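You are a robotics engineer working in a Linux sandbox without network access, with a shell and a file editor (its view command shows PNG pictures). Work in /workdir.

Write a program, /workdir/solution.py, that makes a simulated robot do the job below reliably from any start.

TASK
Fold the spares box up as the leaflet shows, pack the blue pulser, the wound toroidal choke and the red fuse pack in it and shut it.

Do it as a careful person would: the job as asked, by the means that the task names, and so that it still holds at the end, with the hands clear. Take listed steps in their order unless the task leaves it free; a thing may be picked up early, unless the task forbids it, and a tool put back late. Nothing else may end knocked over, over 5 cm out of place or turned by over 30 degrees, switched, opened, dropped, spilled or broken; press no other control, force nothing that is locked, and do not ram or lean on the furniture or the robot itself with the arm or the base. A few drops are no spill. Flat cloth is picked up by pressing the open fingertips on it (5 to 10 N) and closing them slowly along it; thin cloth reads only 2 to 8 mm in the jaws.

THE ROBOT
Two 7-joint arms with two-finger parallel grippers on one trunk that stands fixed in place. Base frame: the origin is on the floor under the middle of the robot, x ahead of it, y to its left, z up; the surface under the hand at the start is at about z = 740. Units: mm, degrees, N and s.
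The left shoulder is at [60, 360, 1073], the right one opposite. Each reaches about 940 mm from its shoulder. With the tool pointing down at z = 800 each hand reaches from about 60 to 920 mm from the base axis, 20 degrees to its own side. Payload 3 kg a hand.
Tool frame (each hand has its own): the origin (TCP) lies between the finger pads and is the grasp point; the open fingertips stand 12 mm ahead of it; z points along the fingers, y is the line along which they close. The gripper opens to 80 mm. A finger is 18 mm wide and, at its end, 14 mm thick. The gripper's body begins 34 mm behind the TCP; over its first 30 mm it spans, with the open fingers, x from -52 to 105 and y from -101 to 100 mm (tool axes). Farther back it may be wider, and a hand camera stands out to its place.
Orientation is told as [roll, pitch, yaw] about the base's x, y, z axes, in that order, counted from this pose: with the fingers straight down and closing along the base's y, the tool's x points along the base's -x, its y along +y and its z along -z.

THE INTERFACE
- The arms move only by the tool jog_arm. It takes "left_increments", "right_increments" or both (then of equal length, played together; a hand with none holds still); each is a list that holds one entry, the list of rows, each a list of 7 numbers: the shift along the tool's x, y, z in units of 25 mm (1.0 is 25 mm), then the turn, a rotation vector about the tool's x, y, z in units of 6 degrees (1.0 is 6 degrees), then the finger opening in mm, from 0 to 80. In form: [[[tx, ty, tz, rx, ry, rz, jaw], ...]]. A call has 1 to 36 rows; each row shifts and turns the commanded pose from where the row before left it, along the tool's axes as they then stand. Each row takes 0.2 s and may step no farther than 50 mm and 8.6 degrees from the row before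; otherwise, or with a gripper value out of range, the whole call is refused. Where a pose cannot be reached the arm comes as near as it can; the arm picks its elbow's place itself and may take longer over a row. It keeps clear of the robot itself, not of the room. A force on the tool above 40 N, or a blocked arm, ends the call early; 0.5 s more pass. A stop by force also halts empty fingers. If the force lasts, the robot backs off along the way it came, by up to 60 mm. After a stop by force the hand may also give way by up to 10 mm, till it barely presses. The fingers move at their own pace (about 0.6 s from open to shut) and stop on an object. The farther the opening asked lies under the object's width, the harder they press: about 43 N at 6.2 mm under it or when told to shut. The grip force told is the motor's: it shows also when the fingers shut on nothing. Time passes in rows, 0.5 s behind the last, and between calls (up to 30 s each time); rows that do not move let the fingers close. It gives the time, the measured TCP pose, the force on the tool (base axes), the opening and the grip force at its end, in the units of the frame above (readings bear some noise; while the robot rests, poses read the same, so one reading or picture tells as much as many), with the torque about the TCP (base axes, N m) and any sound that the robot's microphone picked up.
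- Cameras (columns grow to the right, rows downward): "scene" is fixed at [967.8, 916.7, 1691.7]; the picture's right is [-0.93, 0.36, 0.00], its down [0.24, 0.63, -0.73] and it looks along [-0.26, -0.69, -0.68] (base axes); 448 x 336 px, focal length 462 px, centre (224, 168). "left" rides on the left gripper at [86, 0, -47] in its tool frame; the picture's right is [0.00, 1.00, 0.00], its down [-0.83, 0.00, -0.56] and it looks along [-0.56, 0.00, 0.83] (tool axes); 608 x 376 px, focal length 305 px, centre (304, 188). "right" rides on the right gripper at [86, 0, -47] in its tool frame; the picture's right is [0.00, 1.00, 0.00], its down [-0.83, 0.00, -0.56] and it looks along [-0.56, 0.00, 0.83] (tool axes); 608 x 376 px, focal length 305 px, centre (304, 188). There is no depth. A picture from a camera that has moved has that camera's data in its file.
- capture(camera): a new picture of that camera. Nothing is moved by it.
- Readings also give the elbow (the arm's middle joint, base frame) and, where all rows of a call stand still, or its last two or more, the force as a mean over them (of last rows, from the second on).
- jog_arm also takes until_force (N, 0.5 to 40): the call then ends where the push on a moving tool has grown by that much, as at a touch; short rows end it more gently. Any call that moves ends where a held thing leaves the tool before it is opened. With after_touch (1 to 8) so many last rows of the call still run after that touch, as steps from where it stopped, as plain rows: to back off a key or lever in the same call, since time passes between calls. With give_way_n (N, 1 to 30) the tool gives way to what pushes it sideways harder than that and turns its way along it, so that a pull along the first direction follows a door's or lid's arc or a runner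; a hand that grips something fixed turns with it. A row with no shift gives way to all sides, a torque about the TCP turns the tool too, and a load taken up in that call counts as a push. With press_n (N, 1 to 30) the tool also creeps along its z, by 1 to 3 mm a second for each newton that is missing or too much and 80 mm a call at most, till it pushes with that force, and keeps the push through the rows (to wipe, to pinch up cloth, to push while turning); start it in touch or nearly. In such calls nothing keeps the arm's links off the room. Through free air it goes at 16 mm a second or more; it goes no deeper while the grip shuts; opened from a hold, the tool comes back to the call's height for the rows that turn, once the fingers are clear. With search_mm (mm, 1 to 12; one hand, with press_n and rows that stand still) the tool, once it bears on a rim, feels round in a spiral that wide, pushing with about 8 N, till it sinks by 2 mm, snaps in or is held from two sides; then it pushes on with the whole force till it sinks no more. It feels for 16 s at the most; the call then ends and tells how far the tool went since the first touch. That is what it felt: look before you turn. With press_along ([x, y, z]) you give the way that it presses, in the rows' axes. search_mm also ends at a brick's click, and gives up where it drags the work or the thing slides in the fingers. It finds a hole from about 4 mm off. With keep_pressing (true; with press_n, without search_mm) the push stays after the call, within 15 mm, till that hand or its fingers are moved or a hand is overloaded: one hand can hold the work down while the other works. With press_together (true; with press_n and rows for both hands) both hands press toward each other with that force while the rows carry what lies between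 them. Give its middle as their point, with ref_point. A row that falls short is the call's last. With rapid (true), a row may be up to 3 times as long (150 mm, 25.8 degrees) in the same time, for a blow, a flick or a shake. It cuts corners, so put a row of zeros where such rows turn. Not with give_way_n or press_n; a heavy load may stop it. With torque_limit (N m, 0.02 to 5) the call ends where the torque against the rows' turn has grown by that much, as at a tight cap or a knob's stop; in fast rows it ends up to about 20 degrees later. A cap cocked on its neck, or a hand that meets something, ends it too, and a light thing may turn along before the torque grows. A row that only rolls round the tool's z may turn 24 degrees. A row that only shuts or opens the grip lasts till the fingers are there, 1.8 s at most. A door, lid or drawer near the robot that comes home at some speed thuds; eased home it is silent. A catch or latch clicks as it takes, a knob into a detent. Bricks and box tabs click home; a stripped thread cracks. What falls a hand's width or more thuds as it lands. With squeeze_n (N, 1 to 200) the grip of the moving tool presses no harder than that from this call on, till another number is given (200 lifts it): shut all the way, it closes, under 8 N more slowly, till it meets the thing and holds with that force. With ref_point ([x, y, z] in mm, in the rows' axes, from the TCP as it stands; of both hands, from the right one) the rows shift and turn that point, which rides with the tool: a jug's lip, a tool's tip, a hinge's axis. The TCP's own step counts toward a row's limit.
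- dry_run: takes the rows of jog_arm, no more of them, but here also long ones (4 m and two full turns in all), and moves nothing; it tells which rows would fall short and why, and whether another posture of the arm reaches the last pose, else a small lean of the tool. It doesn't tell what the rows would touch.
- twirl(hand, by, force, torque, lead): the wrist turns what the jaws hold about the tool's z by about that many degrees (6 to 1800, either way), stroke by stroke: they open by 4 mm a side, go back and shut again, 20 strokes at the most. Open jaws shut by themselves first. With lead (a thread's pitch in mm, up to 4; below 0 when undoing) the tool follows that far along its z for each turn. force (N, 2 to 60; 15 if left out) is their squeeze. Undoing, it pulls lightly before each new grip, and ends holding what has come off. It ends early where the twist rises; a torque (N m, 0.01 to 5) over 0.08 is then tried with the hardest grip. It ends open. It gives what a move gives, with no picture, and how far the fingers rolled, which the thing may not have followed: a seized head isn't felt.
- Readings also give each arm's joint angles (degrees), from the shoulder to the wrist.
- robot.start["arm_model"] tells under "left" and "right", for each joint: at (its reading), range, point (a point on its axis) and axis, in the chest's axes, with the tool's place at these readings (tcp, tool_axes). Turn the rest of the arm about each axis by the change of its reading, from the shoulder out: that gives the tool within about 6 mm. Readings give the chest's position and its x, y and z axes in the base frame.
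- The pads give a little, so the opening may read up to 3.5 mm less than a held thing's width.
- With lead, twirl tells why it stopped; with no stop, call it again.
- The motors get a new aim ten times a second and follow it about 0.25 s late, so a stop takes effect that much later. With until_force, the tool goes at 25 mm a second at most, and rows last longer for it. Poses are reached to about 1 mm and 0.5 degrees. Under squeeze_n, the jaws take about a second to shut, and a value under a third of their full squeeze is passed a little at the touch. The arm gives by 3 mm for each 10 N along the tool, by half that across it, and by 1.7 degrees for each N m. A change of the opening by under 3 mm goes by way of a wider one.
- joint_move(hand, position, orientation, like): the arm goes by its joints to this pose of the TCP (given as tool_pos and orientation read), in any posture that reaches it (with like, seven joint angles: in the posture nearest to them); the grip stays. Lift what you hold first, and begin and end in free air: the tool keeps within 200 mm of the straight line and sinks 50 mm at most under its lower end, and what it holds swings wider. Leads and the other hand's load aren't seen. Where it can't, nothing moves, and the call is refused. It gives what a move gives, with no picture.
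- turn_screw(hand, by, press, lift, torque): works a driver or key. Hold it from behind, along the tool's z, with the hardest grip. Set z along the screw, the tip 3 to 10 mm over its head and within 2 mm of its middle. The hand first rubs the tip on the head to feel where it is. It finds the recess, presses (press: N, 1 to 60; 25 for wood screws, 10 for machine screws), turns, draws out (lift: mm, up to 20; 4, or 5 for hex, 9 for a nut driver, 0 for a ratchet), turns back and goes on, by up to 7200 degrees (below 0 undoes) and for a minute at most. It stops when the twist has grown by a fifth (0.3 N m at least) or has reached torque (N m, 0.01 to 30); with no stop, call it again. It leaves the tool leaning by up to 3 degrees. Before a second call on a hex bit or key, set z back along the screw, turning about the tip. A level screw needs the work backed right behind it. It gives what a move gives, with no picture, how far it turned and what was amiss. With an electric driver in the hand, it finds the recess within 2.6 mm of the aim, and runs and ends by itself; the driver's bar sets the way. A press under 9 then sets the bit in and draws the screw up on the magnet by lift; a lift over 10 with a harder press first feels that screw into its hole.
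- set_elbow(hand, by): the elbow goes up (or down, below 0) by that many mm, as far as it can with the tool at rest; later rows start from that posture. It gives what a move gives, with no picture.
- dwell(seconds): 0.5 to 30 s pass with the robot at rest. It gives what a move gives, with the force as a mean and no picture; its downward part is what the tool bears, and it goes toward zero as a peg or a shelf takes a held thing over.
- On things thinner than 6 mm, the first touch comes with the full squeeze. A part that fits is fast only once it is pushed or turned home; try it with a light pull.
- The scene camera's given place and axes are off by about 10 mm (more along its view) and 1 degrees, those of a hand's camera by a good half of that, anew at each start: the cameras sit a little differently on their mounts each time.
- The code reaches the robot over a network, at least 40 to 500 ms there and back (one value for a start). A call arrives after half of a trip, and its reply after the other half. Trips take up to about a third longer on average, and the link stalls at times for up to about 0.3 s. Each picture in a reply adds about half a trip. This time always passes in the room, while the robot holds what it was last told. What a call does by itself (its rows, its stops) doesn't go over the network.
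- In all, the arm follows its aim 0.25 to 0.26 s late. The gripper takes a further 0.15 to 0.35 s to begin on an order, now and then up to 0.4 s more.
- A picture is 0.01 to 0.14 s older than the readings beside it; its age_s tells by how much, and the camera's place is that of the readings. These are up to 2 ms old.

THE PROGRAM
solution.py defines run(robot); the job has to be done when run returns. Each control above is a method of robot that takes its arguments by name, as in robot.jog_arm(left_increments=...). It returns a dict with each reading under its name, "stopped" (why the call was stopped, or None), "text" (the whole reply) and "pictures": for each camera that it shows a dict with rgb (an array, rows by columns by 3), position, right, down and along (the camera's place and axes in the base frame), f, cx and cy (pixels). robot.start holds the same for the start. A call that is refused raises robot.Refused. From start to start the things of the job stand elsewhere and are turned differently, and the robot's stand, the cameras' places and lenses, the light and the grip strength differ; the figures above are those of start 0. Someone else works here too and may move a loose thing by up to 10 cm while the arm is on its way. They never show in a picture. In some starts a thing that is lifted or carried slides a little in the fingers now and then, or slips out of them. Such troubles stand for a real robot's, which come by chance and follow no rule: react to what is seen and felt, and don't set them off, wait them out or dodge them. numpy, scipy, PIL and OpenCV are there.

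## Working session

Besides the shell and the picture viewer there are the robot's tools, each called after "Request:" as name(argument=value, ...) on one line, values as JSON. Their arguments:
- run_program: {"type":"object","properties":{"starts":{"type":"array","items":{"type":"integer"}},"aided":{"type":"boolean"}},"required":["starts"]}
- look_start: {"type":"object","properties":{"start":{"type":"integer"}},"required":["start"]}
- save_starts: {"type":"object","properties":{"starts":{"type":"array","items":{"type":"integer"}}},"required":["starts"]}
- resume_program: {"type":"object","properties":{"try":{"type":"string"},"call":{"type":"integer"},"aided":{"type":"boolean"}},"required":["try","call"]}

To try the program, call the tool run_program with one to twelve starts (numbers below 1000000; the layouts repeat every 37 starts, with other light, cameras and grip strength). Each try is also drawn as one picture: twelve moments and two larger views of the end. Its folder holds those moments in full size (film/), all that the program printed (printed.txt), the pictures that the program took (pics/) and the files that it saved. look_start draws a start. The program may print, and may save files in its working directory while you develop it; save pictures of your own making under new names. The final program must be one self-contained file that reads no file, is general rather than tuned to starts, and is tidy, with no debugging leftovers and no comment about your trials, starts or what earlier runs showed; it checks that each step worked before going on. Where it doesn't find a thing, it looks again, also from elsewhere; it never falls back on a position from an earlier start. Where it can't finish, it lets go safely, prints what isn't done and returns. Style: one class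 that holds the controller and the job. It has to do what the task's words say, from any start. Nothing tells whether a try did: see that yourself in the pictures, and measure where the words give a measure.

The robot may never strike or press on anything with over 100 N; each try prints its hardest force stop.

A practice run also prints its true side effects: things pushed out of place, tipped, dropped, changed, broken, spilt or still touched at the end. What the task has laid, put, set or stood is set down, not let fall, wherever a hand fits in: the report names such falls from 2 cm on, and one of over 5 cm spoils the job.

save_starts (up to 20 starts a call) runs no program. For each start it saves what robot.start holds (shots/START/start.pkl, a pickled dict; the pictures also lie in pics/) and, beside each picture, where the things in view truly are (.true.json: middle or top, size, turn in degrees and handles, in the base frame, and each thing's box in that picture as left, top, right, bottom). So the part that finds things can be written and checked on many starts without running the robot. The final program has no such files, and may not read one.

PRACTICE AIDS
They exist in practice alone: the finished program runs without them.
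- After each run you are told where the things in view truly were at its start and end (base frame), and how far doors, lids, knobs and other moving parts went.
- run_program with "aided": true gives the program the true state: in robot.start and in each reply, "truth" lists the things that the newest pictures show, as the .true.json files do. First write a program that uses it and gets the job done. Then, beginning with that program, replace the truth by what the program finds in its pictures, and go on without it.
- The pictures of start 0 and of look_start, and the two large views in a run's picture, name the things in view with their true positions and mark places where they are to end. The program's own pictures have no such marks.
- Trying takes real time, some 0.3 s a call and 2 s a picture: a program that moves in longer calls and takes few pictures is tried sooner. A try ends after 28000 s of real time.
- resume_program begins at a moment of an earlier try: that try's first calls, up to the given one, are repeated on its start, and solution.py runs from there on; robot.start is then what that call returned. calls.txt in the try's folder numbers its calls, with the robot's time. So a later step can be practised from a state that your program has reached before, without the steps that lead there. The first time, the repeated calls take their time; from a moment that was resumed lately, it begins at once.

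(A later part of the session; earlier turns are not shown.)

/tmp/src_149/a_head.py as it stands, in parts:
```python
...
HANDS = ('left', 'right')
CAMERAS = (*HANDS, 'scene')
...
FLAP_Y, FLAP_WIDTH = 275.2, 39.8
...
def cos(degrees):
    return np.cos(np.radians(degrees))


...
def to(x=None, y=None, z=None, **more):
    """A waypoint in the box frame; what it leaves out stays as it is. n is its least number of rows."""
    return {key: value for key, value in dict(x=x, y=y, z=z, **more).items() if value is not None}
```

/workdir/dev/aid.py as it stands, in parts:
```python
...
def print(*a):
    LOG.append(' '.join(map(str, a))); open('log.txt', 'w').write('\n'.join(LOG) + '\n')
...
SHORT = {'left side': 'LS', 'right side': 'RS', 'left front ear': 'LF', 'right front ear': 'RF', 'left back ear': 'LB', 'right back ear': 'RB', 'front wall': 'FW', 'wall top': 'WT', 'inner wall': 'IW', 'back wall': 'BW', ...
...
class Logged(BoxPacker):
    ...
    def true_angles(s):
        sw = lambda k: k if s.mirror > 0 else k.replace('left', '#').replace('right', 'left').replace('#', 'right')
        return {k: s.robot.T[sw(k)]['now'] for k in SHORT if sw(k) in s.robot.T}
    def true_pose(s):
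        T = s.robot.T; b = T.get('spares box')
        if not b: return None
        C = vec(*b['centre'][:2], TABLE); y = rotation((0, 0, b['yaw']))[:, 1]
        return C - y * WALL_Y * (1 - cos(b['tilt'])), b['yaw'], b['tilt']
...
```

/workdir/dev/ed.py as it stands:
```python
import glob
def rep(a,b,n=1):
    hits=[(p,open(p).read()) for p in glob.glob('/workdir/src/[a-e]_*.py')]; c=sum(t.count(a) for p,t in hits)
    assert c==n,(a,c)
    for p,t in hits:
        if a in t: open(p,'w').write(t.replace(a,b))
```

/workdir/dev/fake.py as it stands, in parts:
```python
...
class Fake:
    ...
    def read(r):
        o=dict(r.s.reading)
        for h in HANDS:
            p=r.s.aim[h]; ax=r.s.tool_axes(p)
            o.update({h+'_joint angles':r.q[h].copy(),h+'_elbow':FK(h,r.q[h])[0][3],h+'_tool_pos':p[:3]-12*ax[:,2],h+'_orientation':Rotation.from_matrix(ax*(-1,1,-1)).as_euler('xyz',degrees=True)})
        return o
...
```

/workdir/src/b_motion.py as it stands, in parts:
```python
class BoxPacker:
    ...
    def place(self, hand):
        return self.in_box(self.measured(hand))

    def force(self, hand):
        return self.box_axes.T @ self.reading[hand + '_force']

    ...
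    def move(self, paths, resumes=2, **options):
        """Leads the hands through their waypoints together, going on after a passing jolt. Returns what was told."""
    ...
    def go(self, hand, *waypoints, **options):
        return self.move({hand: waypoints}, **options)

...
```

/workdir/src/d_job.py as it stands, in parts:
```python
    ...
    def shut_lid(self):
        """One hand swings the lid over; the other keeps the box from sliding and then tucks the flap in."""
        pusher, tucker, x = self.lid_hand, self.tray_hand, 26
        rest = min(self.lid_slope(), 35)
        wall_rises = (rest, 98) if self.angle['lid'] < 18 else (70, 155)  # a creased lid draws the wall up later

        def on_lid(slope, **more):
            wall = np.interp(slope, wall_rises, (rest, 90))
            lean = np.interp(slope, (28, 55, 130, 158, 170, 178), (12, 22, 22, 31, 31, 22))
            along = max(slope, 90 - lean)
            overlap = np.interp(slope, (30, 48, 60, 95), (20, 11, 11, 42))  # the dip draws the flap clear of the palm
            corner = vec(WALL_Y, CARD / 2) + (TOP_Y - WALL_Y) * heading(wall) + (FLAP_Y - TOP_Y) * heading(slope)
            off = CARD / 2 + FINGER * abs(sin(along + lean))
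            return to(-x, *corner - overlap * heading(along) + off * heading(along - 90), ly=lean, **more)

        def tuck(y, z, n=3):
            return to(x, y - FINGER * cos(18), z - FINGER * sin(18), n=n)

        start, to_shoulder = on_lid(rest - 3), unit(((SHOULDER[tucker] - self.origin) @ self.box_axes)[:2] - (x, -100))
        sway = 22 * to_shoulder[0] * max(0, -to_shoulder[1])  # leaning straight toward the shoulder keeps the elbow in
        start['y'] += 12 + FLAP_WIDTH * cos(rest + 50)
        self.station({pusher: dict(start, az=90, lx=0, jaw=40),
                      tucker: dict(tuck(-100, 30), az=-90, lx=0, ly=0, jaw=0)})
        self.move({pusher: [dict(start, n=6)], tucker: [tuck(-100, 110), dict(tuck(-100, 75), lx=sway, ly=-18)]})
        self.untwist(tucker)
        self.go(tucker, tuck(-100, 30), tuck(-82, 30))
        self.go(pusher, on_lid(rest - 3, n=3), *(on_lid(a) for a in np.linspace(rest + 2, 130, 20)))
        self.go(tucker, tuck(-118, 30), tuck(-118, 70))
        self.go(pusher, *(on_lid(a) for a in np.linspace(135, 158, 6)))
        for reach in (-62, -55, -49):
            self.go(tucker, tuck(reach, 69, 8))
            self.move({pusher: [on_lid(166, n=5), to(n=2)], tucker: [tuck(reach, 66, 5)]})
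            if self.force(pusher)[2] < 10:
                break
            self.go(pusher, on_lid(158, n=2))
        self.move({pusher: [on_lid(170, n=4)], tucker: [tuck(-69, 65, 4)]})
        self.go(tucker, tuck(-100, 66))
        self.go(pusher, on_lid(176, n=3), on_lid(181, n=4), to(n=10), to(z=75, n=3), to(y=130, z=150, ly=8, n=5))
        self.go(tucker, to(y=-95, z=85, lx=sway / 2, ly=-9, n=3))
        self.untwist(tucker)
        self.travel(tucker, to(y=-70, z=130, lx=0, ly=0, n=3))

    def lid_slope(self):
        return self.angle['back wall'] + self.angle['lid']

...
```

```bash
cd /workdir && cat runs/150*/log.txt | sed 's/  */ /g' | cut -c1-220; echo; grep shut_lid runs/145_*/log.txt | head -19 | sed 's/.*txt://; s/  */ /g' | cut -c1-200
```

```text
#275 fit q0.79 err[-1.2 0.6 -0.6] 
#275 part pulser True [-2. 1.9 0.7] least0.86
#275 part choke True [0.8 1.6 3. ] least0.86
#275 part pack True [-1. 0.7 -1.6] least0.86
{'FW': 90, 'WT': 85, 'IW': 94, 'BW': 28, 'LID': 0, 'FL': 0, 'LS': 90, 'RS': 89, 'LF': 89, 'RF': 90, 'LB': 89, 'RB': 89, 'LW': 99, 'RW': 0}
#276 joint_move right [ 43. 10. 0. 124. -0. 46. 72.]
#277 station t587 A[-26. 283.1 228.2] F[0 0 0] w40 B[ 25.4 -108.4 199.9] F[0 0 1] w0 | box=[1 0]1t0 LS=89 RS=90 LF=90 RF=90 LB=89 RB=88 FW=89 WT=83 IW=96 BW=28 LW=98 RW=98 FL=66
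#278 station t588 A[-25.6 282.5 202.7] F[0 0 0] w40 B[ 25.3 -108.3 200. ] F[0 1 0] w0 | el=-2
#279 joint_move left [ 1. 11. 7. 122. 12. 52. -118.]
#280 shut_lid t592 A[-25.9 281.8 66.7] F[ 0 -1 0] w40 B[ 26.7 -109.6 72.5] F[0 0 1] w0 | el=1
#281 shut_lid t594 B[ 26.3 -90.5 27.1] F[0 0 0] w0 | 
#282 shut_lid t600 A[-25.1 14.9 136. ] F[ 0 1 -1] w40 | box=[ 1 -1]1t1 LID=38
#283 shut_lid t601 B[ 25.6 -127.1 68.1] F[0 0 0] w0 | box=[ 0 -4]2t0 BW=90
#284 shut_lid t603 A[-25.7 -18.3 93.4] F[ 1 -1 1] w40 | box=[ 0 -6]2t0 LID=65 el=4
#285 shut_lid t605 B[ 25.9 -71.6 65.8] F[ 0 -2 -1] w0 | box=[ 1 -7]2t0 LID=63 FL=110
#286 shut_lid t607 A[-25.4 -21.3 81.5] F[1 3 2] w40 B[ 26.2 -71.3 62.9] F[ 0 -3 -2] w0 | box=[ 0 -5]2t0 LID=73 FL=121
#287 shut_lid t609 A[-25.3 -23. 75.5] F[0 2 5] w40 B[ 25.9 -78. 60.9] F[ 1 -1 -2] w0 | LID=77 FL=111
#288 shut_lid t610 B[ 26. -107.2 62.3] F[-1 0 0] w0 | FL=97
#289 shut_lid t616 A[-25.5 128.7 151.2] F[0 1 0] w40 | box=[-1 -7]2t0 LID=91 FL=89 el=1
#290 shut_lid t618 B[ 26.1 -94.4 84.8] F[0 2 0] w0 | 
#291 travel t619 B[ 26.7 -70.2 129.9] F[-1 -1 0] w0 | 
#292 rise t621 A[-24.4 131.2 201.7] F[0 0 0] w40 B[ 26.7 -69. 199.9] F[-1 -1 -1] w0 | RB=90
#295 fit // q0.70 err[-0.7 0.4 -0.8] RW0/98

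#263 shut_lid t604 A[-25.6 276.4 71.3] F[-1 0 0] w40 B[ 24.5 -109.2 71.6] F[0 0 0] w0 | er=-3
#265 shut_lid t608 B[ 24.2 -91.7 27.2] F[ 0 0 -1] w0 | 
#266 shut_lid t614 A[-26.7 15.3 133.3] F[0 2 0] w40 | box=[-1 -2]0t0 LB=90 BW=90 LID=39
#267 shut_lid t616 B[ 25.1 -127.7 66.6] F[0 1 0] w0 | box=[-1 -5]1t0
#268 shut_lid t618 A[-27. -17.9 91.6] F[-1 1 1] w40 | box=[-1 -8]1t0 LID=66 el=4
#269 shut_lid t620 B[ 25.4 -72.5 63.3] F[ 0 -3 -6] w0 | box=[-1 -7]1t0 LID=63 FL=107
#270 shut_lid t622 A[-26.7 -21.1 80.7] F[0 4 7] w40 B[ 24.3 -72.2 61.1] F[ 0 -2 -3] w0 | LID=73 FL=122
#271 shut_lid t624 A[-26.6 -22.8 74. ] F[0 2 6] w40 B[ 24.6 -78.8 59.6] F[-1 -3 -3] w0 | box=[-1 -8]1t0 LID=78 FL=114
#272 shut_lid t625 B[ 25.9 -108.7 62.7] F[ 0 -1 0] w0 | FL=96
#273 shut_lid t631 A[-25.8 130.1 149.1] F[0 0 0] w40 | LID=92 FL=88 el=2
#274 shut_lid t632 B[ 24.7 -95. 84.3] F[ 0 -1 0] w0 | er=0
#235 shut_lid t587 A[-27.2 278. 69.1] F[-1 1 1] w40 B[ 28.1 -108. 72.5] F[ 0 1 -1] w0 | 
#236 shut_lid t589 B[ 29.4 -90.6 25.9] F[0 1 0] w0 | 
#237 shut_lid t595 A[-26.8 15.6 135.1] F[-1 1 0] w40 | box=[ 1 -1]0t1 LID=38 el=2
#238 shut_lid t597 B[ 28.5 -127.1 66.2] F[0 1 0] w0 | box=[ 2 -7]1t0 BW=90 LID=36
#239 shut_lid t599 A[-27.8 -18.7 92.8] F[ 0 -1 1] w40 | box=[ 1 -9]1t0 LID=65
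#240 shut_lid t601 B[ 29. -70.9 62.8] F[ 1 -3 -4] w0 | box=[ 2 -9]2t0 LID=63 FL=109
#241 shut_lid t603 A[-26.4 -21.5 82.9] F[0 2 7] w40 B[ 28.6 -71.5 62. ] F[ 0 -3 -3] w0 | LID=72 FL=123
#242 shut_lid t605 A[-26.2 -23.4 75.2] F[1 2 6] w40 B[ 28.1 -77.2 60. ] F[ 1 -2 -3] w0 | LID=78 FL=118 el=4
```

```bash
cd /workdir && cat >> dev/aid.py <<'E'
def show(s):
    for c in CAMERAS: s.robot.capture(camera=c)
    s.origin, s.yaw, t = s.true_pose(); print(s.origin, s.yaw, t, {SHORT[k]: round(v, 1) for k, v in s.true_angles().items()})
    for h in HANDS: print(h, s.place(h), s.force(h))
E
dev/mk 'show(s)' Logged 149_start461 280
```

```text
(no output)
```

Request:
resume_program(try="149_start461", call=280, aided=true)

```text
start 461: the program ran to its end; ended at 607 s after 3 calls; force stops 0; side effects: kitbox lid is still touched; kitbox flap is still touched; picture: runs/151_start461/film.png
truly, at the start (base frame, mm): spares box middle [503.0, 60.0, 741.0], turned -24.0 degrees; blue pulser middle [933.0, 292.0, 750.0], turned -18.0 degrees; spares box inside top [503.0, 62.0, 743.0], turned -24.0 degrees; wound toroidal choke middle [752.0, 45.0, 750.0], turned -107.0 degrees; red fuse pack middle [605.0, -214.0, 750.0], turned 125.0 degrees; spares box left lid wing middle [499.0, 286.0, 741.0], turned to 0.0 degrees (shut 90.0, open 0.0); spares box right front ear middle [556.0, -79.0, 741.0], turned to -0.0 degrees (shut 90.0, open 0.0); spares box inner wall middle [438.0, -83.0, 741.0], turned to -0.0 degrees (shut 90.0, open 0.0); spares box wall top middle [449.0, -59.0, 741.0], turned to -0.0 degrees (shut 90.0, open 0.0); spares box left back ear middle [449.0, 197.0, 741.0], turned to 0.0 degrees (shut 90.0, open 0.0); spares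 box front wall middle [460.0, -34.0, 741.0], turned to -0.0 degrees (shut 90.0, open 0.0); spares box lid middle [585.0, 244.0, 741.0], turned to -0.0 degrees (shut 90.0, open 0.0); spares box lid flap middle [623.0, 329.0, 741.0], turned to 0.0 degrees (shut 90.0, open 0.0); spares box back wall middle [545.0, 155.0, 741.0], turned to -0.0 degrees (shut 90.0, open 0.0); spares box right side middle [599.0, 17.0, 741.0], turned to 0.0 degrees (shut 90.0, open 0.0); spares box left side middle [406.0, 104.0, 741.0], turned to 0.0 degrees (shut 90.0, open 0.0)
truly, at the end (base frame, mm): spares box middle [483.0, -16.0, 741.0], turned -27.0 degrees; wound toroidal choke middle [528.0, 9.0, 753.0], turned -117.0 degrees; red fuse pack middle [455.0, 12.0, 753.0], turned -27.0 degrees; spares box lid flap middle [458.0, -66.0, 821.0], turned to 117.6 degrees (shut 90.0, open 0.0); spares box wall top middle [449.0, -84.0, 790.0], turned to 83.1 degrees (shut 90.0, open 0.0); spares box lid middle [488.0, -6.0, 815.0], turned to 71.6 degrees (shut 90.0, open 0.0); spares box inner wall middle [450.0, -80.0, 767.0], turned to 96.0 degrees (shut 90.0, open 0.0); spares box front wall middle [447.0, -87.0, 766.0], turned to 89.4 degrees (shut 90.0, open 0.0); spares box left lid wing middle [418.0, 19.0, 799.0], turned to 98.4 degrees (shut 90.0, open 0.0); spares box right lid wing middle [550.0, -48.0, 799.0], turned to 98.4 degrees (shut 90.0, open 0.0); spares box left side middle [410.0, 21.0, 766.0], turned to 89.0 degrees (shut 90.0, open 0.0); spares box right side middle [556.0, -53.0, 766.0], turned to 89.9 degrees (shut 90.0, open 0.0); spares box left back ear middle [469.0, 77.0, 766.0], turned to 89.4 degrees (shut 90.0, open 0.0); spares box back wall middle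 [519.0, 55.0, 766.0], turned to 88.1 degrees (shut 90.0, open 0.0); spares box right back ear middle [566.0, 27.0, 765.0], turned to 89.5 degrees (shut 90.0, open 0.0); leaflet middle [910.0, -70.0, 873.0], turned -129.0 degrees
truly, parts that move: spares box left lid wing turns from 90 (shut) to 0 (open) degrees: 0 at the start, 0 to 98.4 on the way, 98.4 at the end; spares box right front ear turns from 90 (shut) to 0 (open) degrees: -0 at the start, -0 to -0 on the way, -0 at the end; spares box inner wall turns from 90 (shut) to 0 (open) degrees: -0 at the start, -0 to 96 on the way, 96 at the end; spares box wall top turns from 90 (shut) to 0 (open) degrees: -0 at the start, -0 to 83.1 on the way, 83.1 at the end; spares box left back ear turns from 90 (shut) to 0 (open) degrees: 0 at the start, 0 to 90 on the way, 89.4 at the end; spares box front wall turns from 90 (shut) to 0 (open) degrees: -0 at the start, -0 to 89.5 on the way, 89.4 at the end; spares box lid turns from 90 (shut) to 0 (open) degrees: -0 at the start, -0.3 to 71.6 on the way, 71.6 at the end; spares box lid flap turns from 90 (shut) to 0 (open) degrees: 0 at the start, 0 to 117.6 on the way, 117.6 at the end
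```

```bash
cd /workdir && cat runs/151*/log.txt | sed 's/  */ /g' | cut -c1-320; ls runs/151*/pics; dev/V 151 1 2 $(ls runs/151*/pics | grep png | cut -d_ -f1)
```

```text
[483. -16. 740.] -27.0 0 {'LS': 89.0, 'RS': 89.9, 'LF': 89.6, 'LB': 89.4, 'RB': 89.5, 'FW': 89.4, 'WT': 83.1, 'IW': 96.0, 'BW': 88.1, 'LID': 71.6, 'LW': 98.4, 'RW': 98.4, 'FL': 117.6}
left [-26.4 -8.8 85.8 88.3 0.4 30.5 39.8] [-3.5 8.1 13.5]
right [ 24.3 -63.3 60.2 -90.3 -10.2 -18. 0. ] [ 0.4 -7.4 -6.2]
329_left.json
329_left.png
330_right.json
330_right.png
331_scene.json
331_scene.png
```

View /workdir/pics/a.png

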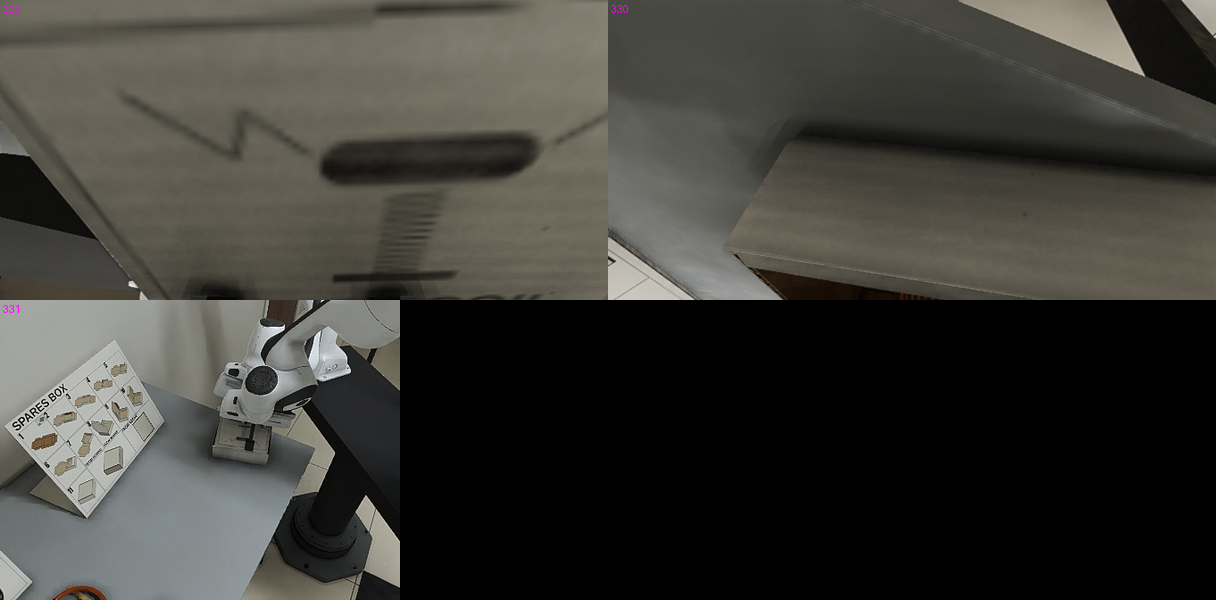

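```bash
cd /workdir && python3 - <<'E'
import glob,re
for f in sorted(glob.glob('runs/1[1-4]*/log.txt')):
    L=[re.sub(' +',' ',l.strip()).replace('[ ','[') for l in open(f) if ' shut_lid ' in l]
    T=[l for l in L[2:] if ' A[' in l and ' B[' in l]
    if len(T)<2: continue
    def g(l):
        v=[list(map(float,x.split())) for x in re.findall(r'[ABF]\[([^\]]*)\]',l)]
        return f"A{v[1][1]:.0f},{v[1][2]:.0f} B{v[3][1]:.0f},{v[3][2]:.0f}"
    box=re.findall(r'box=\[([^\]]*)\]',' '.join(L[:L.index(T[0])+1]))
    print(f[5:8],f.split('start')[1][:-8],box[-1:] ,' | '.join(map(g,T[:6])),end=' ;; ' if len(T)==2 else ' <<<<\n')
E
```

```text
115 231 ['1 -8'] A4,6 B-3,-3 | A2,6 B-2,-2 | A-2,1 B0,0 <<<<
115 262 ['-1 -9'] A2,6 B-3,-3 | A2,5 B-3,-3 | A1,-1 B0,0 <<<<
115 265 ['1 -7'] A2,5 B-2,-2 | A3,4 B-2,-2 | A0,1 B-1,0 <<<<
115 267 ['-2 -8'] A4,7 B-5,-3 | A2,5 B-3,-2 | A0,0 B0,-1 <<<<
115 274 ['1 -7'] A3,5 B-3,-2 | A3,7 B-3,-4 | A-1,0 B1,1 <<<<
115 276 ['1 -10'] A7,14 B-8,-6 | A10,20 B-12,-10 | A11,16 B-12,-8 | A2,0 B0,0 | A-1,0 B1,0 <<<<
115 278 ['1 -4'] A1,4 B-2,-2 | A3,5 B-3,-3 | A0,0 B-1,0 <<<<
115 279 ['1 -8'] A2,9 B-3,-4 | A2,5 B-3,-3 | A0,-1 B0,1 <<<<
115 284 ['-1 -7'] A2,9 B-3,-3 | A2,8 B-3,-3 | A0,2 B0,0 <<<<
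115 286 ['-2 -11'] A5,11 B-5,-6 | A1,4 B-2,-4 | A1,2 B0,0 | A0,1 B0,0 <<<<
115 294 ['-3 -12'] A4,8 B-4,-3 | A4,10 B-4,-4 | A1,0 B0,0 <<<<
115 295 ['-1 -6'] A2,5 B-2,-2 | A0,6 B-3,-2 | A0,0 B0,0 <<<<
117 297 ['-2 -8'] A1,6 B-2,-3 | A3,5 B-2,-2 | A0,0 B1,0 <<<<
117 303 ['-2 -9'] A5,9 B-5,-5 | A3,7 B-3,-4 | A0,0 B0,0 <<<<
117 306 ['-1 -6'] A2,5 B-4,-3 | A4,5 B-3,-1 | A0,0 B1,1 <<<<
117 340 ['0 -6'] A3,4 B-3,-2 | A2,4 B-3,-2 | A1,1 B0,0 <<<<
118 274 ['1 -9'] A1,8 B-3,-4 | A2,6 B-3,-3 | A0,0 B0,0 <<<<
118 275 ['0 -9'] A2,6 B-3,-3 | A3,6 B-2,-4 | A0,-1 B0,0 <<<<
118 278 ['1 -7'] A2,5 B-3,-2 | A3,4 B-3,-3 | A0,-1 B0,0 | A-1,0 B0,-1 | A0,0 B0,0 <<<<
118 279 ['1 -6'] A1,5 B-3,-2 | A4,6 B-4,-3 | A0,-1 B1,1 <<<<
118 280 ['0 -8'] A3,7 B-3,-3 | A3,7 B-3,-5 | A0,-1 B0,0 <<<<
118 300 ['-2 -9'] A3,8 B-4,-4 | A3,7 B-4,-4 | A0,0 B0,0 <<<<
118 303 ['0 -6'] A1,5 B-2,-3 | A2,5 B-3,-2 | A0,0 B-1,1 <<<<
118 306 ['0 -6'] A1,5 B-3,-3 | A2,5 B-3,-2 | A0,0 B1,0 | A0,0 B0,0 | A0,0 B0,0 | A-1,1 B0,0 <<<<
119 278 ['1 -6'] A2,5 B-2,-4 | A2,6 B-3,-3 ;; 120 300 [] A0,0 B-1,0 | A-1,-1 B-1,0 ;; 125 297 ['-3 -7'] A2,5 B-3,-2 | A3,4 B-3,-3 ;; 126 277 ['0 -5'] A3,5 B-4,-2 | A2,5 B-2,-2 ;; 126 281 ['-1 -7'] A3,7 B-3,-2 | A3,6 B-3,-3 ;; 126 282 ['-1 -5'] A2,5 B-2,-2 | A3,5 B-3,-2 ;; 126 283 ['0 -8'] A3,5 B-2,-3 | A2,5 B-2,-2 ;; 126 285 ['1 -7'] A2,4 B-3,-2 | A2,4 B-3,-2 ;; 126 287 ['-2 -10'] A3,9 B-4,-5 | A1,8 B-3,-4 ;; 126 288 ['2 -10'] A7,11 B-6,-4 | A4,4 B-4,-2 | A2,3 B-3,-2 <<<<
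126 290 ['1 -7'] A2,7 B-3,-3 | A3,7 B-4,-4 ;; 126 291 ['1 -8'] A6,10 B-7,-5 | A2,4 B-2,-1 | A0,2 B1,1 <<<<
126 292 ['0 -9'] A3,7 B-3,-4 | A3,6 B-3,-2 ;; 126 293 ['2 -4'] A4,10 B-5,-4 | A5,16 B-9,-7 | A11,19 B-12,-10 | A2,5 B-3,-3 | A0,-1 B1,0 | A1,1 B0,0 <<<<
135 259 ['3 -8'] A4,7 B-4,-4 | A2,5 B-4,-2 ;; 135 260 ['-2 -8'] A2,6 B-3,-2 | A1,5 B-3,-3 ;; 135 261 ['0 -4'] A2,4 B-2,-2 | A2,4 B-4,-2 ;; 135 262 ['-1 -6'] A2,5 B-2,-2 | A3,4 B-4,-2 ;; 135 264 ['-1 -4'] A4,4 B-2,-2 | A2,4 B-4,-2 ;; 135 265 ['1 -6'] A3,7 B-3,-2 | A2,5 B-3,-2 ;; 135 267 ['-4 -6'] A3,5 B-4,-3 | A2,5 B-3,-2 ;; 135 277 ['-1 -5'] A3,4 B-2,-2 | A3,4 B-3,-2 ;; 135 281 ['-1 -7'] A3,4 B-3,-3 | A4,6 B-4,-2 ;; 135 289 ['-1 -5'] A3,4 B-3,-3 | A1,1 B-3,1 ;; 135 293 ['2 -8'] A5,5 B-5,-3 | A2,5 B-3,-2 ;; 136 268 ['2 -6'] A2,2 B-2,-1 | A2,3 B-3,-2 ;; 136 270 ['-2 -4'] A3,2 B-3,0 | A2,5 B-2,-3 ;; 136 271 ['2 -5'] A2,4 B-2,-3 | A2,4 B-4,-3 ;; 136 272 ['-2 -5'] A3,5 B-3,-3 | A2,5 B-3,-3 ;; 136 273 ['-2 -7'] A3,5 B-2,-1 | A3,5 B-3,-1 ;; 136 276 ['3 -5'] A5,5 B-5,-3 | A3,6 B-4,-2 ;; 136 278 ['-1 -10'] A3,9 B-4,-4 | A2,7 B-2,-3 ;; 136 280 ['-1 -7'] A4,8 B-4,-4 | A2,6 B-3,-2 ;; 136 284 ['-1 -7'] A3,8 B-4,-4 | A3,6 B-4,-4 ;; 136 286 ['0 -9'] A1,6 B-3,-2 | A1,5 B-3,-3 ;; 136 294 ['-1 -12'] A5,11 B-5,-6 | A4,8 B-5,-6 | A1,1 B1,0 <<<<
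136 295 ['0 -3'] A3,6 B-4,-3 | A3,5 B-4,-2 ;; 145 371 ['-1 -7'] A4,7 B-2,-3 | A2,6 B-3,-3 ;; 145 388 ['2 -9'] A2,7 B-3,-3 | A2,6 B-2,-3 ;; 145 389 ['0 -11'] A3,8 B-3,-3 | A2,7 B-2,-2 ;; 145 392 ['0 -7'] A3,7 B-3,-4 | A3,6 B-3,-2 ;; 145 395 ['0 -6'] A2,6 B-4,-3 | A2,6 B-3,-2 ;; 145 396 ['-2 -6'] A2,6 B-3,-3 | A2,5 B-4,-3 ;; 145 397 ['-1 -9'] A1,5 B-2,-2 | A1,5 B-2,-2 ;; 145 399 ['0 -5'] A0,3 B-2,-2 | A1,4 B-2,-2 ;; 145 402 ['0 -9'] A7,13 B-8,-6 | A2,2 B-3,-1 | A-1,0 B0,0 <<<<
145 403 ['-3 -7'] A3,7 B-4,-4 | A3,7 B-4,-4 ;; 145 405 ['2 -14'] A7,12 B-7,-5 | A8,15 B-8,-8 | A8,12 B-8,-8 | A-1,0 B1,-1 <<<<
145 440 ['1 -11'] A3,7 B-3,-4 | A2,7 B-2,-4 ;; 
```

```bash
cd /workdir && python3 - <<'E'
exec(open('/workdir/dev/ed.py').read())
rep("""        for reach in (-62, -55, -49):
            self.go(tucker, tuck(reach, 69, 8))
            self.move({pusher: [on_lid(166, n=5), to(n=2)], tucker: [tuck(reach, 66, 5)]})
            if self.force(pusher)[2] < 10:
                break
            self.go(pusher, on_lid(158, n=2))
        self.move({pusher: [on_lid(170, n=4)], tucker: [tuck(-69, 65, 4)]})
""","""        for reach in (-65, -58, -51):
            self.go(tucker, tuck(reach, 69, 8))
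            self.move({pusher: [on_lid(166, n=5), on_lid(170, n=4), to(n=2)],
                       tucker: [tuck(reach, 66, 5), tuck(reach - 3, 65, 4)]})
            if self.force(pusher)[2] + 2 * self.force(tucker)[2] < 6:  # else the flap stands on the front wall
                break
            self.go(pusher, on_lid(158, n=3))
""")
E
dev/mk 'take_up(s); s.shut()' Logged 149_start461 296
```

```text
(no output)
```

Request:
resume_program(try="149_start461", call=296, aided=true)

```text
start 461: the program ran to its end; ended at 769 s after 70 calls; force stops 9, the hardest at 56 N; side effects: kit pulser on the floor; kit choke on the floor; kit fuses on the floor; picture: runs/152_start461/film.png
truly, at the start (base frame, mm): spares box middle [503.0, 60.0, 741.0], turned -24.0 degrees; blue pulser middle [933.0, 292.0, 750.0], turned -18.0 degrees; spares box inside top [503.0, 62.0, 743.0], turned -24.0 degrees; wound toroidal choke middle [752.0, 45.0, 750.0], turned -107.0 degrees; red fuse pack middle [605.0, -214.0, 750.0], turned 125.0 degrees; spares box left lid wing middle [499.0, 286.0, 741.0], turned to 0.0 degrees (shut 90.0, open 0.0); spares box right front ear middle [556.0, -79.0, 741.0], turned to -0.0 degrees (shut 90.0, open 0.0); spares box inner wall middle [438.0, -83.0, 741.0], turned to -0.0 degrees (shut 90.0, open 0.0); spares box wall top middle [449.0, -59.0, 741.0], turned to -0.0 degrees (shut 90.0, open 0.0); spares box left back ear middle [449.0, 197.0, 741.0], turned to 0.0 degrees (shut 90.0, open 0.0); spares box front wall middle [460.0, -34.0, 741.0], turned to -0.0 degrees (shut 90.0, open 0.0); spares box lid middle [585.0, 244.0, 741.0], turned to -0.0 degrees (shut 90.0, open 0.0); spares box lid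 flap middle [623.0, 329.0, 741.0], turned to 0.0 degrees (shut 90.0, open 0.0); spares box back wall middle [545.0, 155.0, 741.0], turned to -0.0 degrees (shut 90.0, open 0.0); spares box right side middle [599.0, 17.0, 741.0], turned to 0.0 degrees (shut 90.0, open 0.0); spares box left side middle [406.0, 104.0, 741.0], turned to 0.0 degrees (shut 90.0, open 0.0)
truly, at the end (base frame, mm): 
truly, parts that move: spares box left lid wing turns from 90 (shut) to 0 (open) degrees: 0 at the start, 0 to 101.7 on the way, 96.9 at the end; spares box right front ear turns from 90 (shut) to 0 (open) degrees: -0 at the start, -0 to -0 on the way, -0 at the end; spares box inner wall turns from 90 (shut) to 0 (open) degrees: -0 at the start, -0 to 97.3 on the way, 97.3 at the end; spares box wall top turns from 90 (shut) to 0 (open) degrees: -0 at the start, -0 to 83.1 on the way, 81.7 at the end; spares box left back ear turns from 90 (shut) to 0 (open) degrees: 0 at the start, 0 to 100.7 on the way, 88.4 at the end; spares box front wall turns from 90 (shut) to 0 (open) degrees: -0 at the start, -0 to 90.5 on the way, 89.5 at the end; spares box lid turns from 90 (shut) to 0 (open) degrees: -0 at the start, -0 to 82.9 on the way, 38.2 at the end; spares box lid flap turns from 90 (shut) to 0 (open) degrees: 0 at the start, -123.3 to 121.2 on the way, -52.5 at the end
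```

```bash
cd /workdir && cat runs/152*/log.txt | sed 's/  */ /g' | cut -c1-200 | head -40
```

```text
#302 fit q0.77 err[-1.1 0.5 -0.5] 
#302 part pack True [-1.8 2.2 -3.4] least0.86
{'FW': 91, 'WT': 80, 'IW': 98, 'BW': 50, 'LID': 53, 'FL': 31, 'LS': 90, 'RS': 91, 'LF': 88, 'RF': 89, 'LB': 88, 'RB': 88, 'LW': 99, 'RW': 98}
#303 station t636 A[-25.1 264.9 200.6] F[ 1 -1 1] w40 B[ 25.5 -108.4 200.4] F[0 0 0] w0 | box=[1 0]1t0 LS=89 RS=90 LB=88 RB=88 FW=89 WT=83 IW=96 BW=50 LID=51 LW=98 RW=98 FL=31
#304 shut_lid t638 A[-27.8 265.9 88.6] F[0 0 0] w40 B[ 26.7 -108.7 72.2] F[0 0 0] w0 | 
#305 shut_lid t640 B[ 25.7 -90. 27.6] F[0 1 0] w0 | 
#306 shut_lid t645 A[-24.5 34.3 139. ] F[-3 12 13] w40 | box=[ 2 -4]1t0 LB=92 BW=66 LID=60
#307 shut_lid t647 B[ 26.7 -125. 67.4] F[0 1 0] w0 | box=[ 1 -9]1t0 LB=100 BW=68 el=2
#308 shut_lid t648 A[-19. 4.6 129.5] F[0 3 6] w40 | box=[ 6 -37]2t0 LS=92 RS=92 LB=94 LW=102 RW=101 // stopped in row 5 (left hand): th
#309 shut_lid t650 A[-22.4 1.1 122.2] F[-2 0 -1] w40 B[ 26.3 -125.9 67.3] F[0 0 0] w0 | box=[ 6 -43]3t0 LB=97 // stopped in row 6 (left hand): th
#310 shut_lid t652 A[-18.7 -3.9 117.6] F[0 1 7] w39 B[ 25.1 -127.3 67.6] F[0 0 0] w0 | box=[ 8 -52]3t0 LB=93 RB=93 LW=99 RW=99 // stopped in row 7 (left hand): th
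shutting the lid: stopped in row 7 (left hand): the force on the tool passed its limit at 56 N (the readings are from after the stop)
#311 let_go t655 A[-19. -3.7 116.9] F[-1 1 1] w70 | 
#312 let_go t657 B[ 25.1 -127.5 67.7] F[0 1 0] w70 | 
#313 rise t658 A[-18.3 -3.8 198.1] F[ 1 1 -1] w70 B[ 24.7 -127. 200.8] F[0 1 0] w70 | LB=89 RB=88 BW=54 LID=54 FL=34
#316 fit // q0.63 err[17.7 37.5 -0.8] BW68/54 FL52/34
#318 joint_move left [ 5. 9. 28. 130. 38. 43. -111.]
#319 station t665 A[-35.2 124.5 258.4] F[0 0 0] w80 B[ 35.6 -114.7 260.1] F[ 0 -1 0] w80 | BW=51 LID=52 el=0
#321 fit // q0.77 err[-1.2 -0.5 -0.5] FL52/35
#321 part pulser True [-0.9 -0.1 0. ] least0.86
#321 part pack True [-2. 2.4 -2.1] least0.86
#322 station t686 A[-25.7 266.5 199.6] F[-1 0 0] w40 B[ 24.4 -109.4 199.9] F[0 0 0] w0 | box=[1 1]0t0
#323 shut_lid t687 A[-25.1 265.5 87. ] F[ 0 -1 1] w40 B[ 25.4 -107.5 72.9] F[0 0 0] w0 | el=2
#324 shut_lid t689 B[ 26.4 -90.6 27.1] F[1 0 0] w0 | 
#325 shut_lid t694 A[-24.2 33. 137.5] F[-5 12 11] w40 | box=[ 3 -4]0t1 LB=91 BW=67 LID=60
#326 shut_lid t696 B[ 24.9 -127.2 67.2] F[0 1 0] w0 | box=[ 3 -4]0t0 LB=96 RB=96 BW=70
#327 shut_lid t698 A[-20.1 6.4 131.5] F[-1 0 4] w40 | box=[ 6 -23]-1t0 BW=72 el=4 // stopped in row 4 (left hand): th
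#328 shut_lid t700 A[-23.5 -3.5 117.4] F[2 1 3] w40 B[ 26.3 -126.7 67.4] F[ 0 -1 0] w0 | box=[ 7 -32]0t0 LB=100 BW=76 LW=97 // stopped in row 8 (left hand): th
#329 shut_lid t701 A[-25.1 -17.1 98.2] F[3 0 8] w40 B[ 25.2 -128.3 68.2] F[ 0 -1 -1] w0 | box=[ 6 -30]0t0 BW=83 LID=64 RW=94 FL=-2
#330 shut_lid t704 B[ 25.8 -73.9 66.8] F[ 0 -5 2] w0 | box=[ 5 -22]1t0 LB=89 LID=70 FL=-123
#331 shut_lid t706 A[-25.1 -20.3 78.2] F[-2 9 19] w40 B[ 25.6 -80.2 58.5] F[ 0 -13 -6] w0 | box=[ 6 -21]0t0 BW=86 LID=78 FL=-115
#332 shut_lid t708 A[-27.4 -18.8 89.7] F[ 0 -1 0] w40 | box=[ 8 -15]-1t0 FL=-109
#333 shut_lid t710 B[ 26.9 -66.2 66.2] F[-1 -1 2] w0 | box=[ 8 -8]-1t0 LID=76 FL=-107
#334 shut_lid t713 A[-25.6 -22.3 74.5] F[0 4 7] w39 B[ 26.4 -71.3 60. ] F[ 1 -4 -4] w0 | box=[10 -5]0t0 LID=82 FL=-84 el=6
#335 shut_lid t714 B[ 27.9 -108.1 64.1] F[1 1 1] w0 | BW=88 FL=-66
#336 shut_lid t720 A[-27. 127.6 149.3] F[1 0 1] w40 | box=[10 -4]0t0 BW=51 LID=55 FL=-62 el=1
#337 shut_lid t721 B[ 28. -94.1 84.7] F[0 0 0] w0 | 
#338 travel t722 B[ 26.9 -70.3 130. ] F[0 0 0] w0 | 
#339 rise t723 A[-27.2 128.7 200.1] F[1 0 0] w40 B[ 26.4 -71.2 198.9] F[ 0 -1 0] w0 | RB=88
#342 fit // q0.79 err[-1.4 -1.2 -0.2] LW106/96 FL56/-62
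```

```bash
cd /workdir && python3 - <<'E'
exec(open('/workdir/dev/ed.py').read())
rep("""        rest = min(self.lid_slope(), 35)
        wall_rises = (rest, 98) if self.angle['lid'] < 18 else (70, 155)  # a creased lid draws the wall up later
""","""        if self.angle['lid'] < 18:
            rest, wall_up, over = min(self.lid_slope(), 35), 98, 130
            overlaps = (30, 48, 60, 95), (20, 11, 11, 42)  # the dip draws the flap clear of the palm
        else:  # a lid that has sprung open is first pushed at its foot, lest its wings catch on the ears
            rest, wall_up, over = self.lid_slope(), min(90 + self.angle['lid'], 143), 147
            overlaps = (wall_up, over), (143, 42)
""")
rep("""            wall = np.interp(slope, wall_rises, (rest, 90))
""","""            wall = np.interp(slope, (rest, wall_up), (min(rest, self.angle['back wall']), 90))
""")
rep("""            along = max(slope, 90 - lean)
            overlap = np.interp(slope, (30, 48, 60, 95), (20, 11, 11, 42))  # the dip draws the flap clear of the palm
""","""            along, overlap = max(slope, 90 - lean), np.interp(slope, *overlaps)
""")
rep("""        start['y'] += 12 + FLAP_WIDTH * cos(rest + 50)
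""","""        start['y'] += 12 + FLAP_WIDTH * max(0, cos(rest + 50))
""")
rep("""        self.go(pusher, on_lid(rest - 3, n=3), *(on_lid(a) for a in np.linspace(rest + 2, 130, 20)))
        self.go(tucker, tuck(-118, 30), tuck(-118, 70))
        self.go(pusher, *(on_lid(a) for a in np.linspace(135, 158, 6)))
""","""        self.go(pusher, on_lid(rest - 3, n=3), *map(on_lid, np.linspace(rest + 2, wall_up, 14)))
        self.go(pusher, *map(on_lid, np.linspace(wall_up, over, 7)))
        self.go(tucker, tuck(-118, 30), tuck(-122, 92))
        self.go(pusher, *map(on_lid, np.linspace(over, 158, 7)))
        self.go(tucker, tuck(-97, 90), tuck(-93, 78), tuck(-87, 69))
""")
rep("self.go(tucker, tuck(reach, 69, 8))","self.go(tucker, tuck(reach, 69, 4))")
E
dev/mk 'take_up(s); s.shut_lid()' Logged 149_start461 296
```

```text
(no output)
```

Request:
resume_program(try="149_start461", call=296, aided=true)

```text
start 461: the program ran to its end; ended at 666 s after 20 calls; force stops 0; side effects: none; picture: runs/153_start461/film.png
truly, at the start (base frame, mm): spares box middle [503.0, 60.0, 741.0], turned -24.0 degrees; blue pulser middle [933.0, 292.0, 750.0], turned -18.0 degrees; spares box inside top [503.0, 62.0, 743.0], turned -24.0 degrees; wound toroidal choke middle [752.0, 45.0, 750.0], turned -107.0 degrees; red fuse pack middle [605.0, -214.0, 750.0], turned 125.0 degrees; spares box left lid wing middle [499.0, 286.0, 741.0], turned to 0.0 degrees (shut 90.0, open 0.0); spares box right front ear middle [556.0, -79.0, 741.0], turned to -0.0 degrees (shut 90.0, open 0.0); spares box inner wall middle [438.0, -83.0, 741.0], turned to -0.0 degrees (shut 90.0, open 0.0); spares box wall top middle [449.0, -59.0, 741.0], turned to -0.0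 degrees (shut 90.0, open 0.0); spares box left back ear middle [449.0, 197.0, 741.0], turned to 0.0 degrees (shut 90.0, open 0.0); spares box front wall middle [460.0, -34.0, 741.0], turned to -0.0 degrees (shut 90.0, open 0.0); spares box lid middle [585.0, 244.0, 741.0], turned to -0.0 degrees (shut 90.0, open 0.0); spares box lid flap middle [623.0, 329.0, 741.0], turned to 0.0 degrees (shut 90.0, open 0.0); spares box back wall middle [545.0, 155.0, 741.0], turned to -0.0 degrees (shut 90.0, open 0.0); spares box right side middle [599.0, 17.0, 741.0], turned to 0.0 degrees (shut 90.0, open 0.0); spares box left side middle [406.0, 104.0, 741.0], turned to 0.0 degrees (shut 90.0, open 0.0)
truly, at the end (base frame, mm): spares box middle [506.0, 33.0, 741.0], turned -24.0 degrees; blue pulser middle [506.0, -10.0, 753.0], turned -115.0 degrees; spares box inside top [506.0, 35.0, 743.0], turned -24.0 degrees; wound toroidal choke middle [550.0, 59.0, 753.0], turned -115.0 degrees; red fuse pack middle [475.0, 57.0, 753.0], turned -24.0 degrees; spares box lid middle [542.0, 114.0, 850.0], turned to 54.3 degrees (shut 90.0, open 0.0); spares box lid flap middle [532.0, 91.0, 940.0], turned to 1.7 degrees (shut 90.0, open 0.0); spares box left lid wing middle [466.0, 128.0, 848.0], turned to 96.3 degrees (shut 90.0, open 0.0); spares box wall top middle [474.0, -36.0, 790.0], turned to 83.0 degrees (shut 90.0, open 0.0); spares box right lid wing middle [603.0, 66.0, 848.0], turned to 96.6 degrees (shut 90.0, open 0.0); spares box front wall middle [473.0, -39.0, 766.0], turned to 89.4 degrees (shut 90.0, open 0.0); spares box inner wall middle [476.0, -33.0, 767.0], turned to 96.1 degrees (shut 90.0, open 0.0); spares box back wall middle [545.0, 119.0, 760.0],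 turned to 51.4 degrees (shut 90.0, open 0.0); spares box left back ear middle [487.0, 126.0, 766.0], turned to 88.1 degrees (shut 90.0, open 0.0); spares box right back ear middle [587.0, 80.0, 766.0], turned to 88.3 degrees (shut 90.0, open 0.0); spares box right side middle [580.0, -1.0, 766.0], turned to 89.8 degrees (shut 90.0, open 0.0)
truly, parts that move: spares box left lid wing turns from 90 (shut) to 0 (open) degrees: 0 at the start, 0 to 97.7 on the way, 96.3 at the end; spares box right front ear turns from 90 (shut) to 0 (open) degrees: -0 at the start, -0 to -0 on the way, -0 at the end; spares box inner wall turns from 90 (shut) to 0 (open) degrees: -0 at the start, -0 to 96.1 on the way, 96.1 at the end; spares box wall top turns from 90 (shut) to 0 (open) degrees: -0 at the start, -0 to 83 on the way, 83 at the end; spares box left back ear turns from 90 (shut) to 0 (open) degrees: 0 at the start, 0 to 89.3 on the way, 88.1 at the end; spares box front wall turns from 90 (shut) to 0 (open) degrees: -0 at the start, -0 to 89.5 on the way, 89.4 at the end; spares box lid turns from 90 (shut) to 0 (open) degrees: -0 at the start, -0 to 85.3 on the way, 54.3 at the end; spares box lid flap turns from 90 (shut) to 0 (open) degrees: 0 at the start, -21.1 to 58.5 on the way, 1.7 at the end
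```

```bash
cd /workdir && cat runs/153*/log.txt | sed 's/  */ /g' | cut -c1-200 | tail -n +4 | head -30
```

```text
#303 station t636 A[-25.2 130.3 200.7] F[0 0 1] w40 B[ 25.8 -107.9 200.9] F[0 0 0] w0 | box=[1 0]0t0 RS=90 LB=88 RB=88 FW=89 WT=83 IW=96 BW=50 LID=51 LW=98 RW=98 FL=31
#304 shut_lid t638 A[-27.5 130.5 47.3] F[0 0 1] w40 B[ 25.8 -108.4 72.1] F[0 0 0] w0 | LS=89 el=2
#305 shut_lid t640 B[ 25.5 -90. 27.3] F[0 1 1] w0 | 
#306 shut_lid t644 A[-26.3 77.2 55.8] F[0 0 1] w40 | box=[ 1 -1]0t0 BW=87 LID=59
#307 shut_lid t646 A[-25.8 -6.8 110.8] F[0 1 1] w40 | box=[ 0 -1]0t0 FL=26
#308 shut_lid t648 B[ 26.8 -130.9 88.9] F[0 0 0] w0 | box=[ 0 -2]0t0 BW=83 LID=64 FL=31
#309 shut_lid t650 A[-25.3 -19. 92.7] F[0 1 0] w40 | BW=86 LID=73
#310 shut_lid t652 B[ 25.6 -95.6 66.4] F[0 1 0] w0 | 
#311 shut_lid t654 B[ 27.4 -79.9 61.3] F[ 4 -15 -8] w0 | box=[1 3]1t0 BW=84 LID=70 FL=58
#312 shut_lid t656 A[-25.8 -24.7 73.3] F[0 0 1] w40 B[ 26.1 -76.1 62. ] F[ 0 -1 0] w0 | box=[-2 25]2t0 BW=87 LID=85 LW=96 FL=-21
#313 shut_lid t658 B[ 25.5 -108.4 63.1] F[0 1 0] w0 | FL=1
#314 shut_lid t664 A[-25.4 130. 149.9] F[0 1 1] w40 | box=[-1 26]2t0 BW=51 LID=54 el=0
#315 shut_lid t665 B[ 25.6 -95.4 85.2] F[0 0 0] w0 | 
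#316 travel t666 B[ 25.9 -69.2 130.1] F[ 0 0 -1] w0 | 
```

```bash
cd /workdir && python3 - <<'E'
exec(open('/workdir/dev/ed.py').read())
rep("tuck(-122, 92)","tuck(-122, 84)")
rep("tuck(-97, 90), tuck(-93, 78), tuck(-87, 69)","tuck(-90, 83), tuck(-87, 70), tuck(-80, 61)")
rep("tuck(reach, 69, 4)","tuck(reach, 62, 4)")
E
dev/mk 'take_up(s); s.shut_lid()' Logged 149_start461 296
```

```text
(no output)
```

Request:
resume_program(try="149_start461", call=296, aided=true)

```text
start 461: the program ran to its end; ended at 666 s after 20 calls; force stops 0; side effects: none; picture: runs/154_start461/film.png
truly, at the start (base frame, mm): spares box middle [503.0, 60.0, 741.0], turned -24.0 degrees; blue pulser middle [933.0, 292.0, 750.0], turned -18.0 degrees; spares box inside top [503.0, 62.0, 743.0], turned -24.0 degrees; wound toroidal choke middle [752.0, 45.0, 750.0], turned -107.0 degrees; red fuse pack middle [605.0, -214.0, 750.0], turned 125.0 degrees; spares box left lid wing middle [499.0, 286.0, 741.0], turned to 0.0 degrees (shut 90.0, open 0.0); spares box right front ear middle [556.0, -79.0, 741.0], turned to -0.0 degrees (shut 90.0, open 0.0); spares box inner wall middle [438.0, -83.0, 741.0], turned to -0.0 degrees (shut 90.0, open 0.0); spares box wall top middle [449.0, -59.0, 741.0], turned to -0.0 degrees (shut 90.0, open 0.0); spares box left back ear middle [449.0, 197.0, 741.0], turned to 0.0 degrees (shut 90.0, open 0.0); spares box front wall middle [460.0, -34.0, 741.0], turned to -0.0 degrees (shut 90.0, open 0.0); spares box lid middle [585.0, 244.0, 741.0], turned to -0.0 degrees (shut 90.0, open 0.0); spares box lid flap middle [623.0, 329.0, 741.0], turned to 0.0 degrees (shut 90.0, open 0.0); spares box back wall middle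 [545.0, 155.0, 741.0], turned to -0.0 degrees (shut 90.0, open 0.0); spares box right side middle [599.0, 17.0, 741.0], turned to 0.0 degrees (shut 90.0, open 0.0); spares box left side middle [406.0, 104.0, 741.0], turned to 0.0 degrees (shut 90.0, open 0.0)
truly, at the end (base frame, mm): spares box middle [499.0, 15.0, 741.0], turned -24.0 degrees; blue pulser middle [501.0, -22.0, 753.0], turned -115.0 degrees; spares box inside top [499.0, 17.0, 743.0], turned -24.0 degrees; wound toroidal choke middle [543.0, 42.0, 753.0], turned -115.0 degrees; red fuse pack middle [470.0, 41.0, 753.0], turned -25.0 degrees; spares box lid middle [537.0, 100.0, 851.0], turned to 52.4 degrees (shut 90.0, open 0.0); spares box lid flap middle [525.0, 73.0, 937.0], turned to 29.6 degrees (shut 90.0, open 0.0); spares box left lid wing middle [461.0, 114.0, 850.0], turned to 96.8 degrees (shut 90.0, open 0.0); spares box wall top middle [467.0, -54.0, 790.0], turned to 83.0 degrees (shut 90.0, open 0.0); spares box inner wall middle [469.0, -51.0, 767.0], turned to 96.1 degrees (shut 90.0, open 0.0); spares box front wall middle [466.0, -57.0, 766.0], turned to 89.4 degrees (shut 90.0, open 0.0); spares box right lid wing middle [597.0, 52.0, 850.0], turned to 97.1 degrees (shut 90.0, open 0.0); spares box back wall middle [537.0, 101.0, 760.0], turned to 50.6 degrees (shut 90.0, open 0.0); spares box left back ear middle [480.0, 108.0, 766.0], turned to 88.1 degrees (shut 90.0, open 0.0); spares box right side middle [573.0, -18.0, 766.0], turned to 89.8 degrees (shut 90.0, open 0.0); spares box right back ear middle [580.0, 62.0, 766.0], turned to 88.3 degrees (shut 90.0, open 0.0)
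truly, parts that move: spares box left lid wing turns from 90 (shut) to 0 (open) degrees: 0 at the start, 0 to 97.7 on the way, 96.8 at the end; spares box right front ear turns from 90 (shut) to 0 (open) degrees: -0 at the start, -0 to -0 on the way, -0 at the end; spares box inner wall turns from 90 (shut) to 0 (open) degrees: -0 at the start, -0 to 96.1 on the way, 96.1 at the end; spares box wall top turns from 90 (shut) to 0 (open) degrees: -0 at the start, -0 to 83 on the way, 83 at the end; spares box left back ear turns from 90 (shut) to 0 (open) degrees: 0 at the start, 0 to 89.6 on the way, 88.1 at the end; spares box front wall turns from 90 (shut) to 0 (open) degrees: -0 at the start, -0 to 89.5 on the way, 89.4 at the end; spares box lid turns from 90 (shut) to 0 (open) degrees: -0 at the start, -0 to 81.4 on the way, 52.4 at the end; spares box lid flap turns from 90 (shut) to 0 (open) degrees: 0 at the start, 0 to 81.2 on the way, 29.6 at the end
```

```bash
cd /workdir && cat runs/154*/log.txt | sed 's/  */ /g' | cut -c1-200 | tail -n +9 | head -30
```

```text
#308 shut_lid t648 B[ 27. -130.2 80.7] F[ 0 -1 -1] w0 | BW=83 LID=65 FL=31
#309 shut_lid t650 A[-25.2 -18. 92.1] F[-1 1 1] w40 | BW=85 LID=73
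#310 shut_lid t652 B[ 25.9 -89.6 58.3] F[ 2 -3 -2] w0 | box=[ 0 -1]0t0 FL=56
#311 shut_lid t654 B[ 25.6 -76.7 55.5] F[ 1 -6 -6] w0 | box=[1 0]1t0 LID=71 FL=81
#312 shut_lid t656 A[-22. -15.2 85.4] F[-7 16 31] w40 B[ 28.5 -85.7 52.7] F[ 8 -21 -18] w0 | box=[3 3]2t3 LID=80 FL=60
#313 shut_lid t658 B[ 25.3 -107.8 63.7] F[-1 0 0] w0 | box=[0 6]2t0 LB=90 BW=90 FL=30
#314 shut_lid t663 A[-24.4 130.6 149.8] F[0 0 0] w40 | box=[0 7]2t0 LB=88 BW=51 LID=52 el=0
#315 shut_lid t664 B[ 25.5 -95.2 85.3] F[0 0 0] w0 | 
#316 travel t666 B[ 25.7 -70. 130.1] F[0 0 0] w0 | 
```

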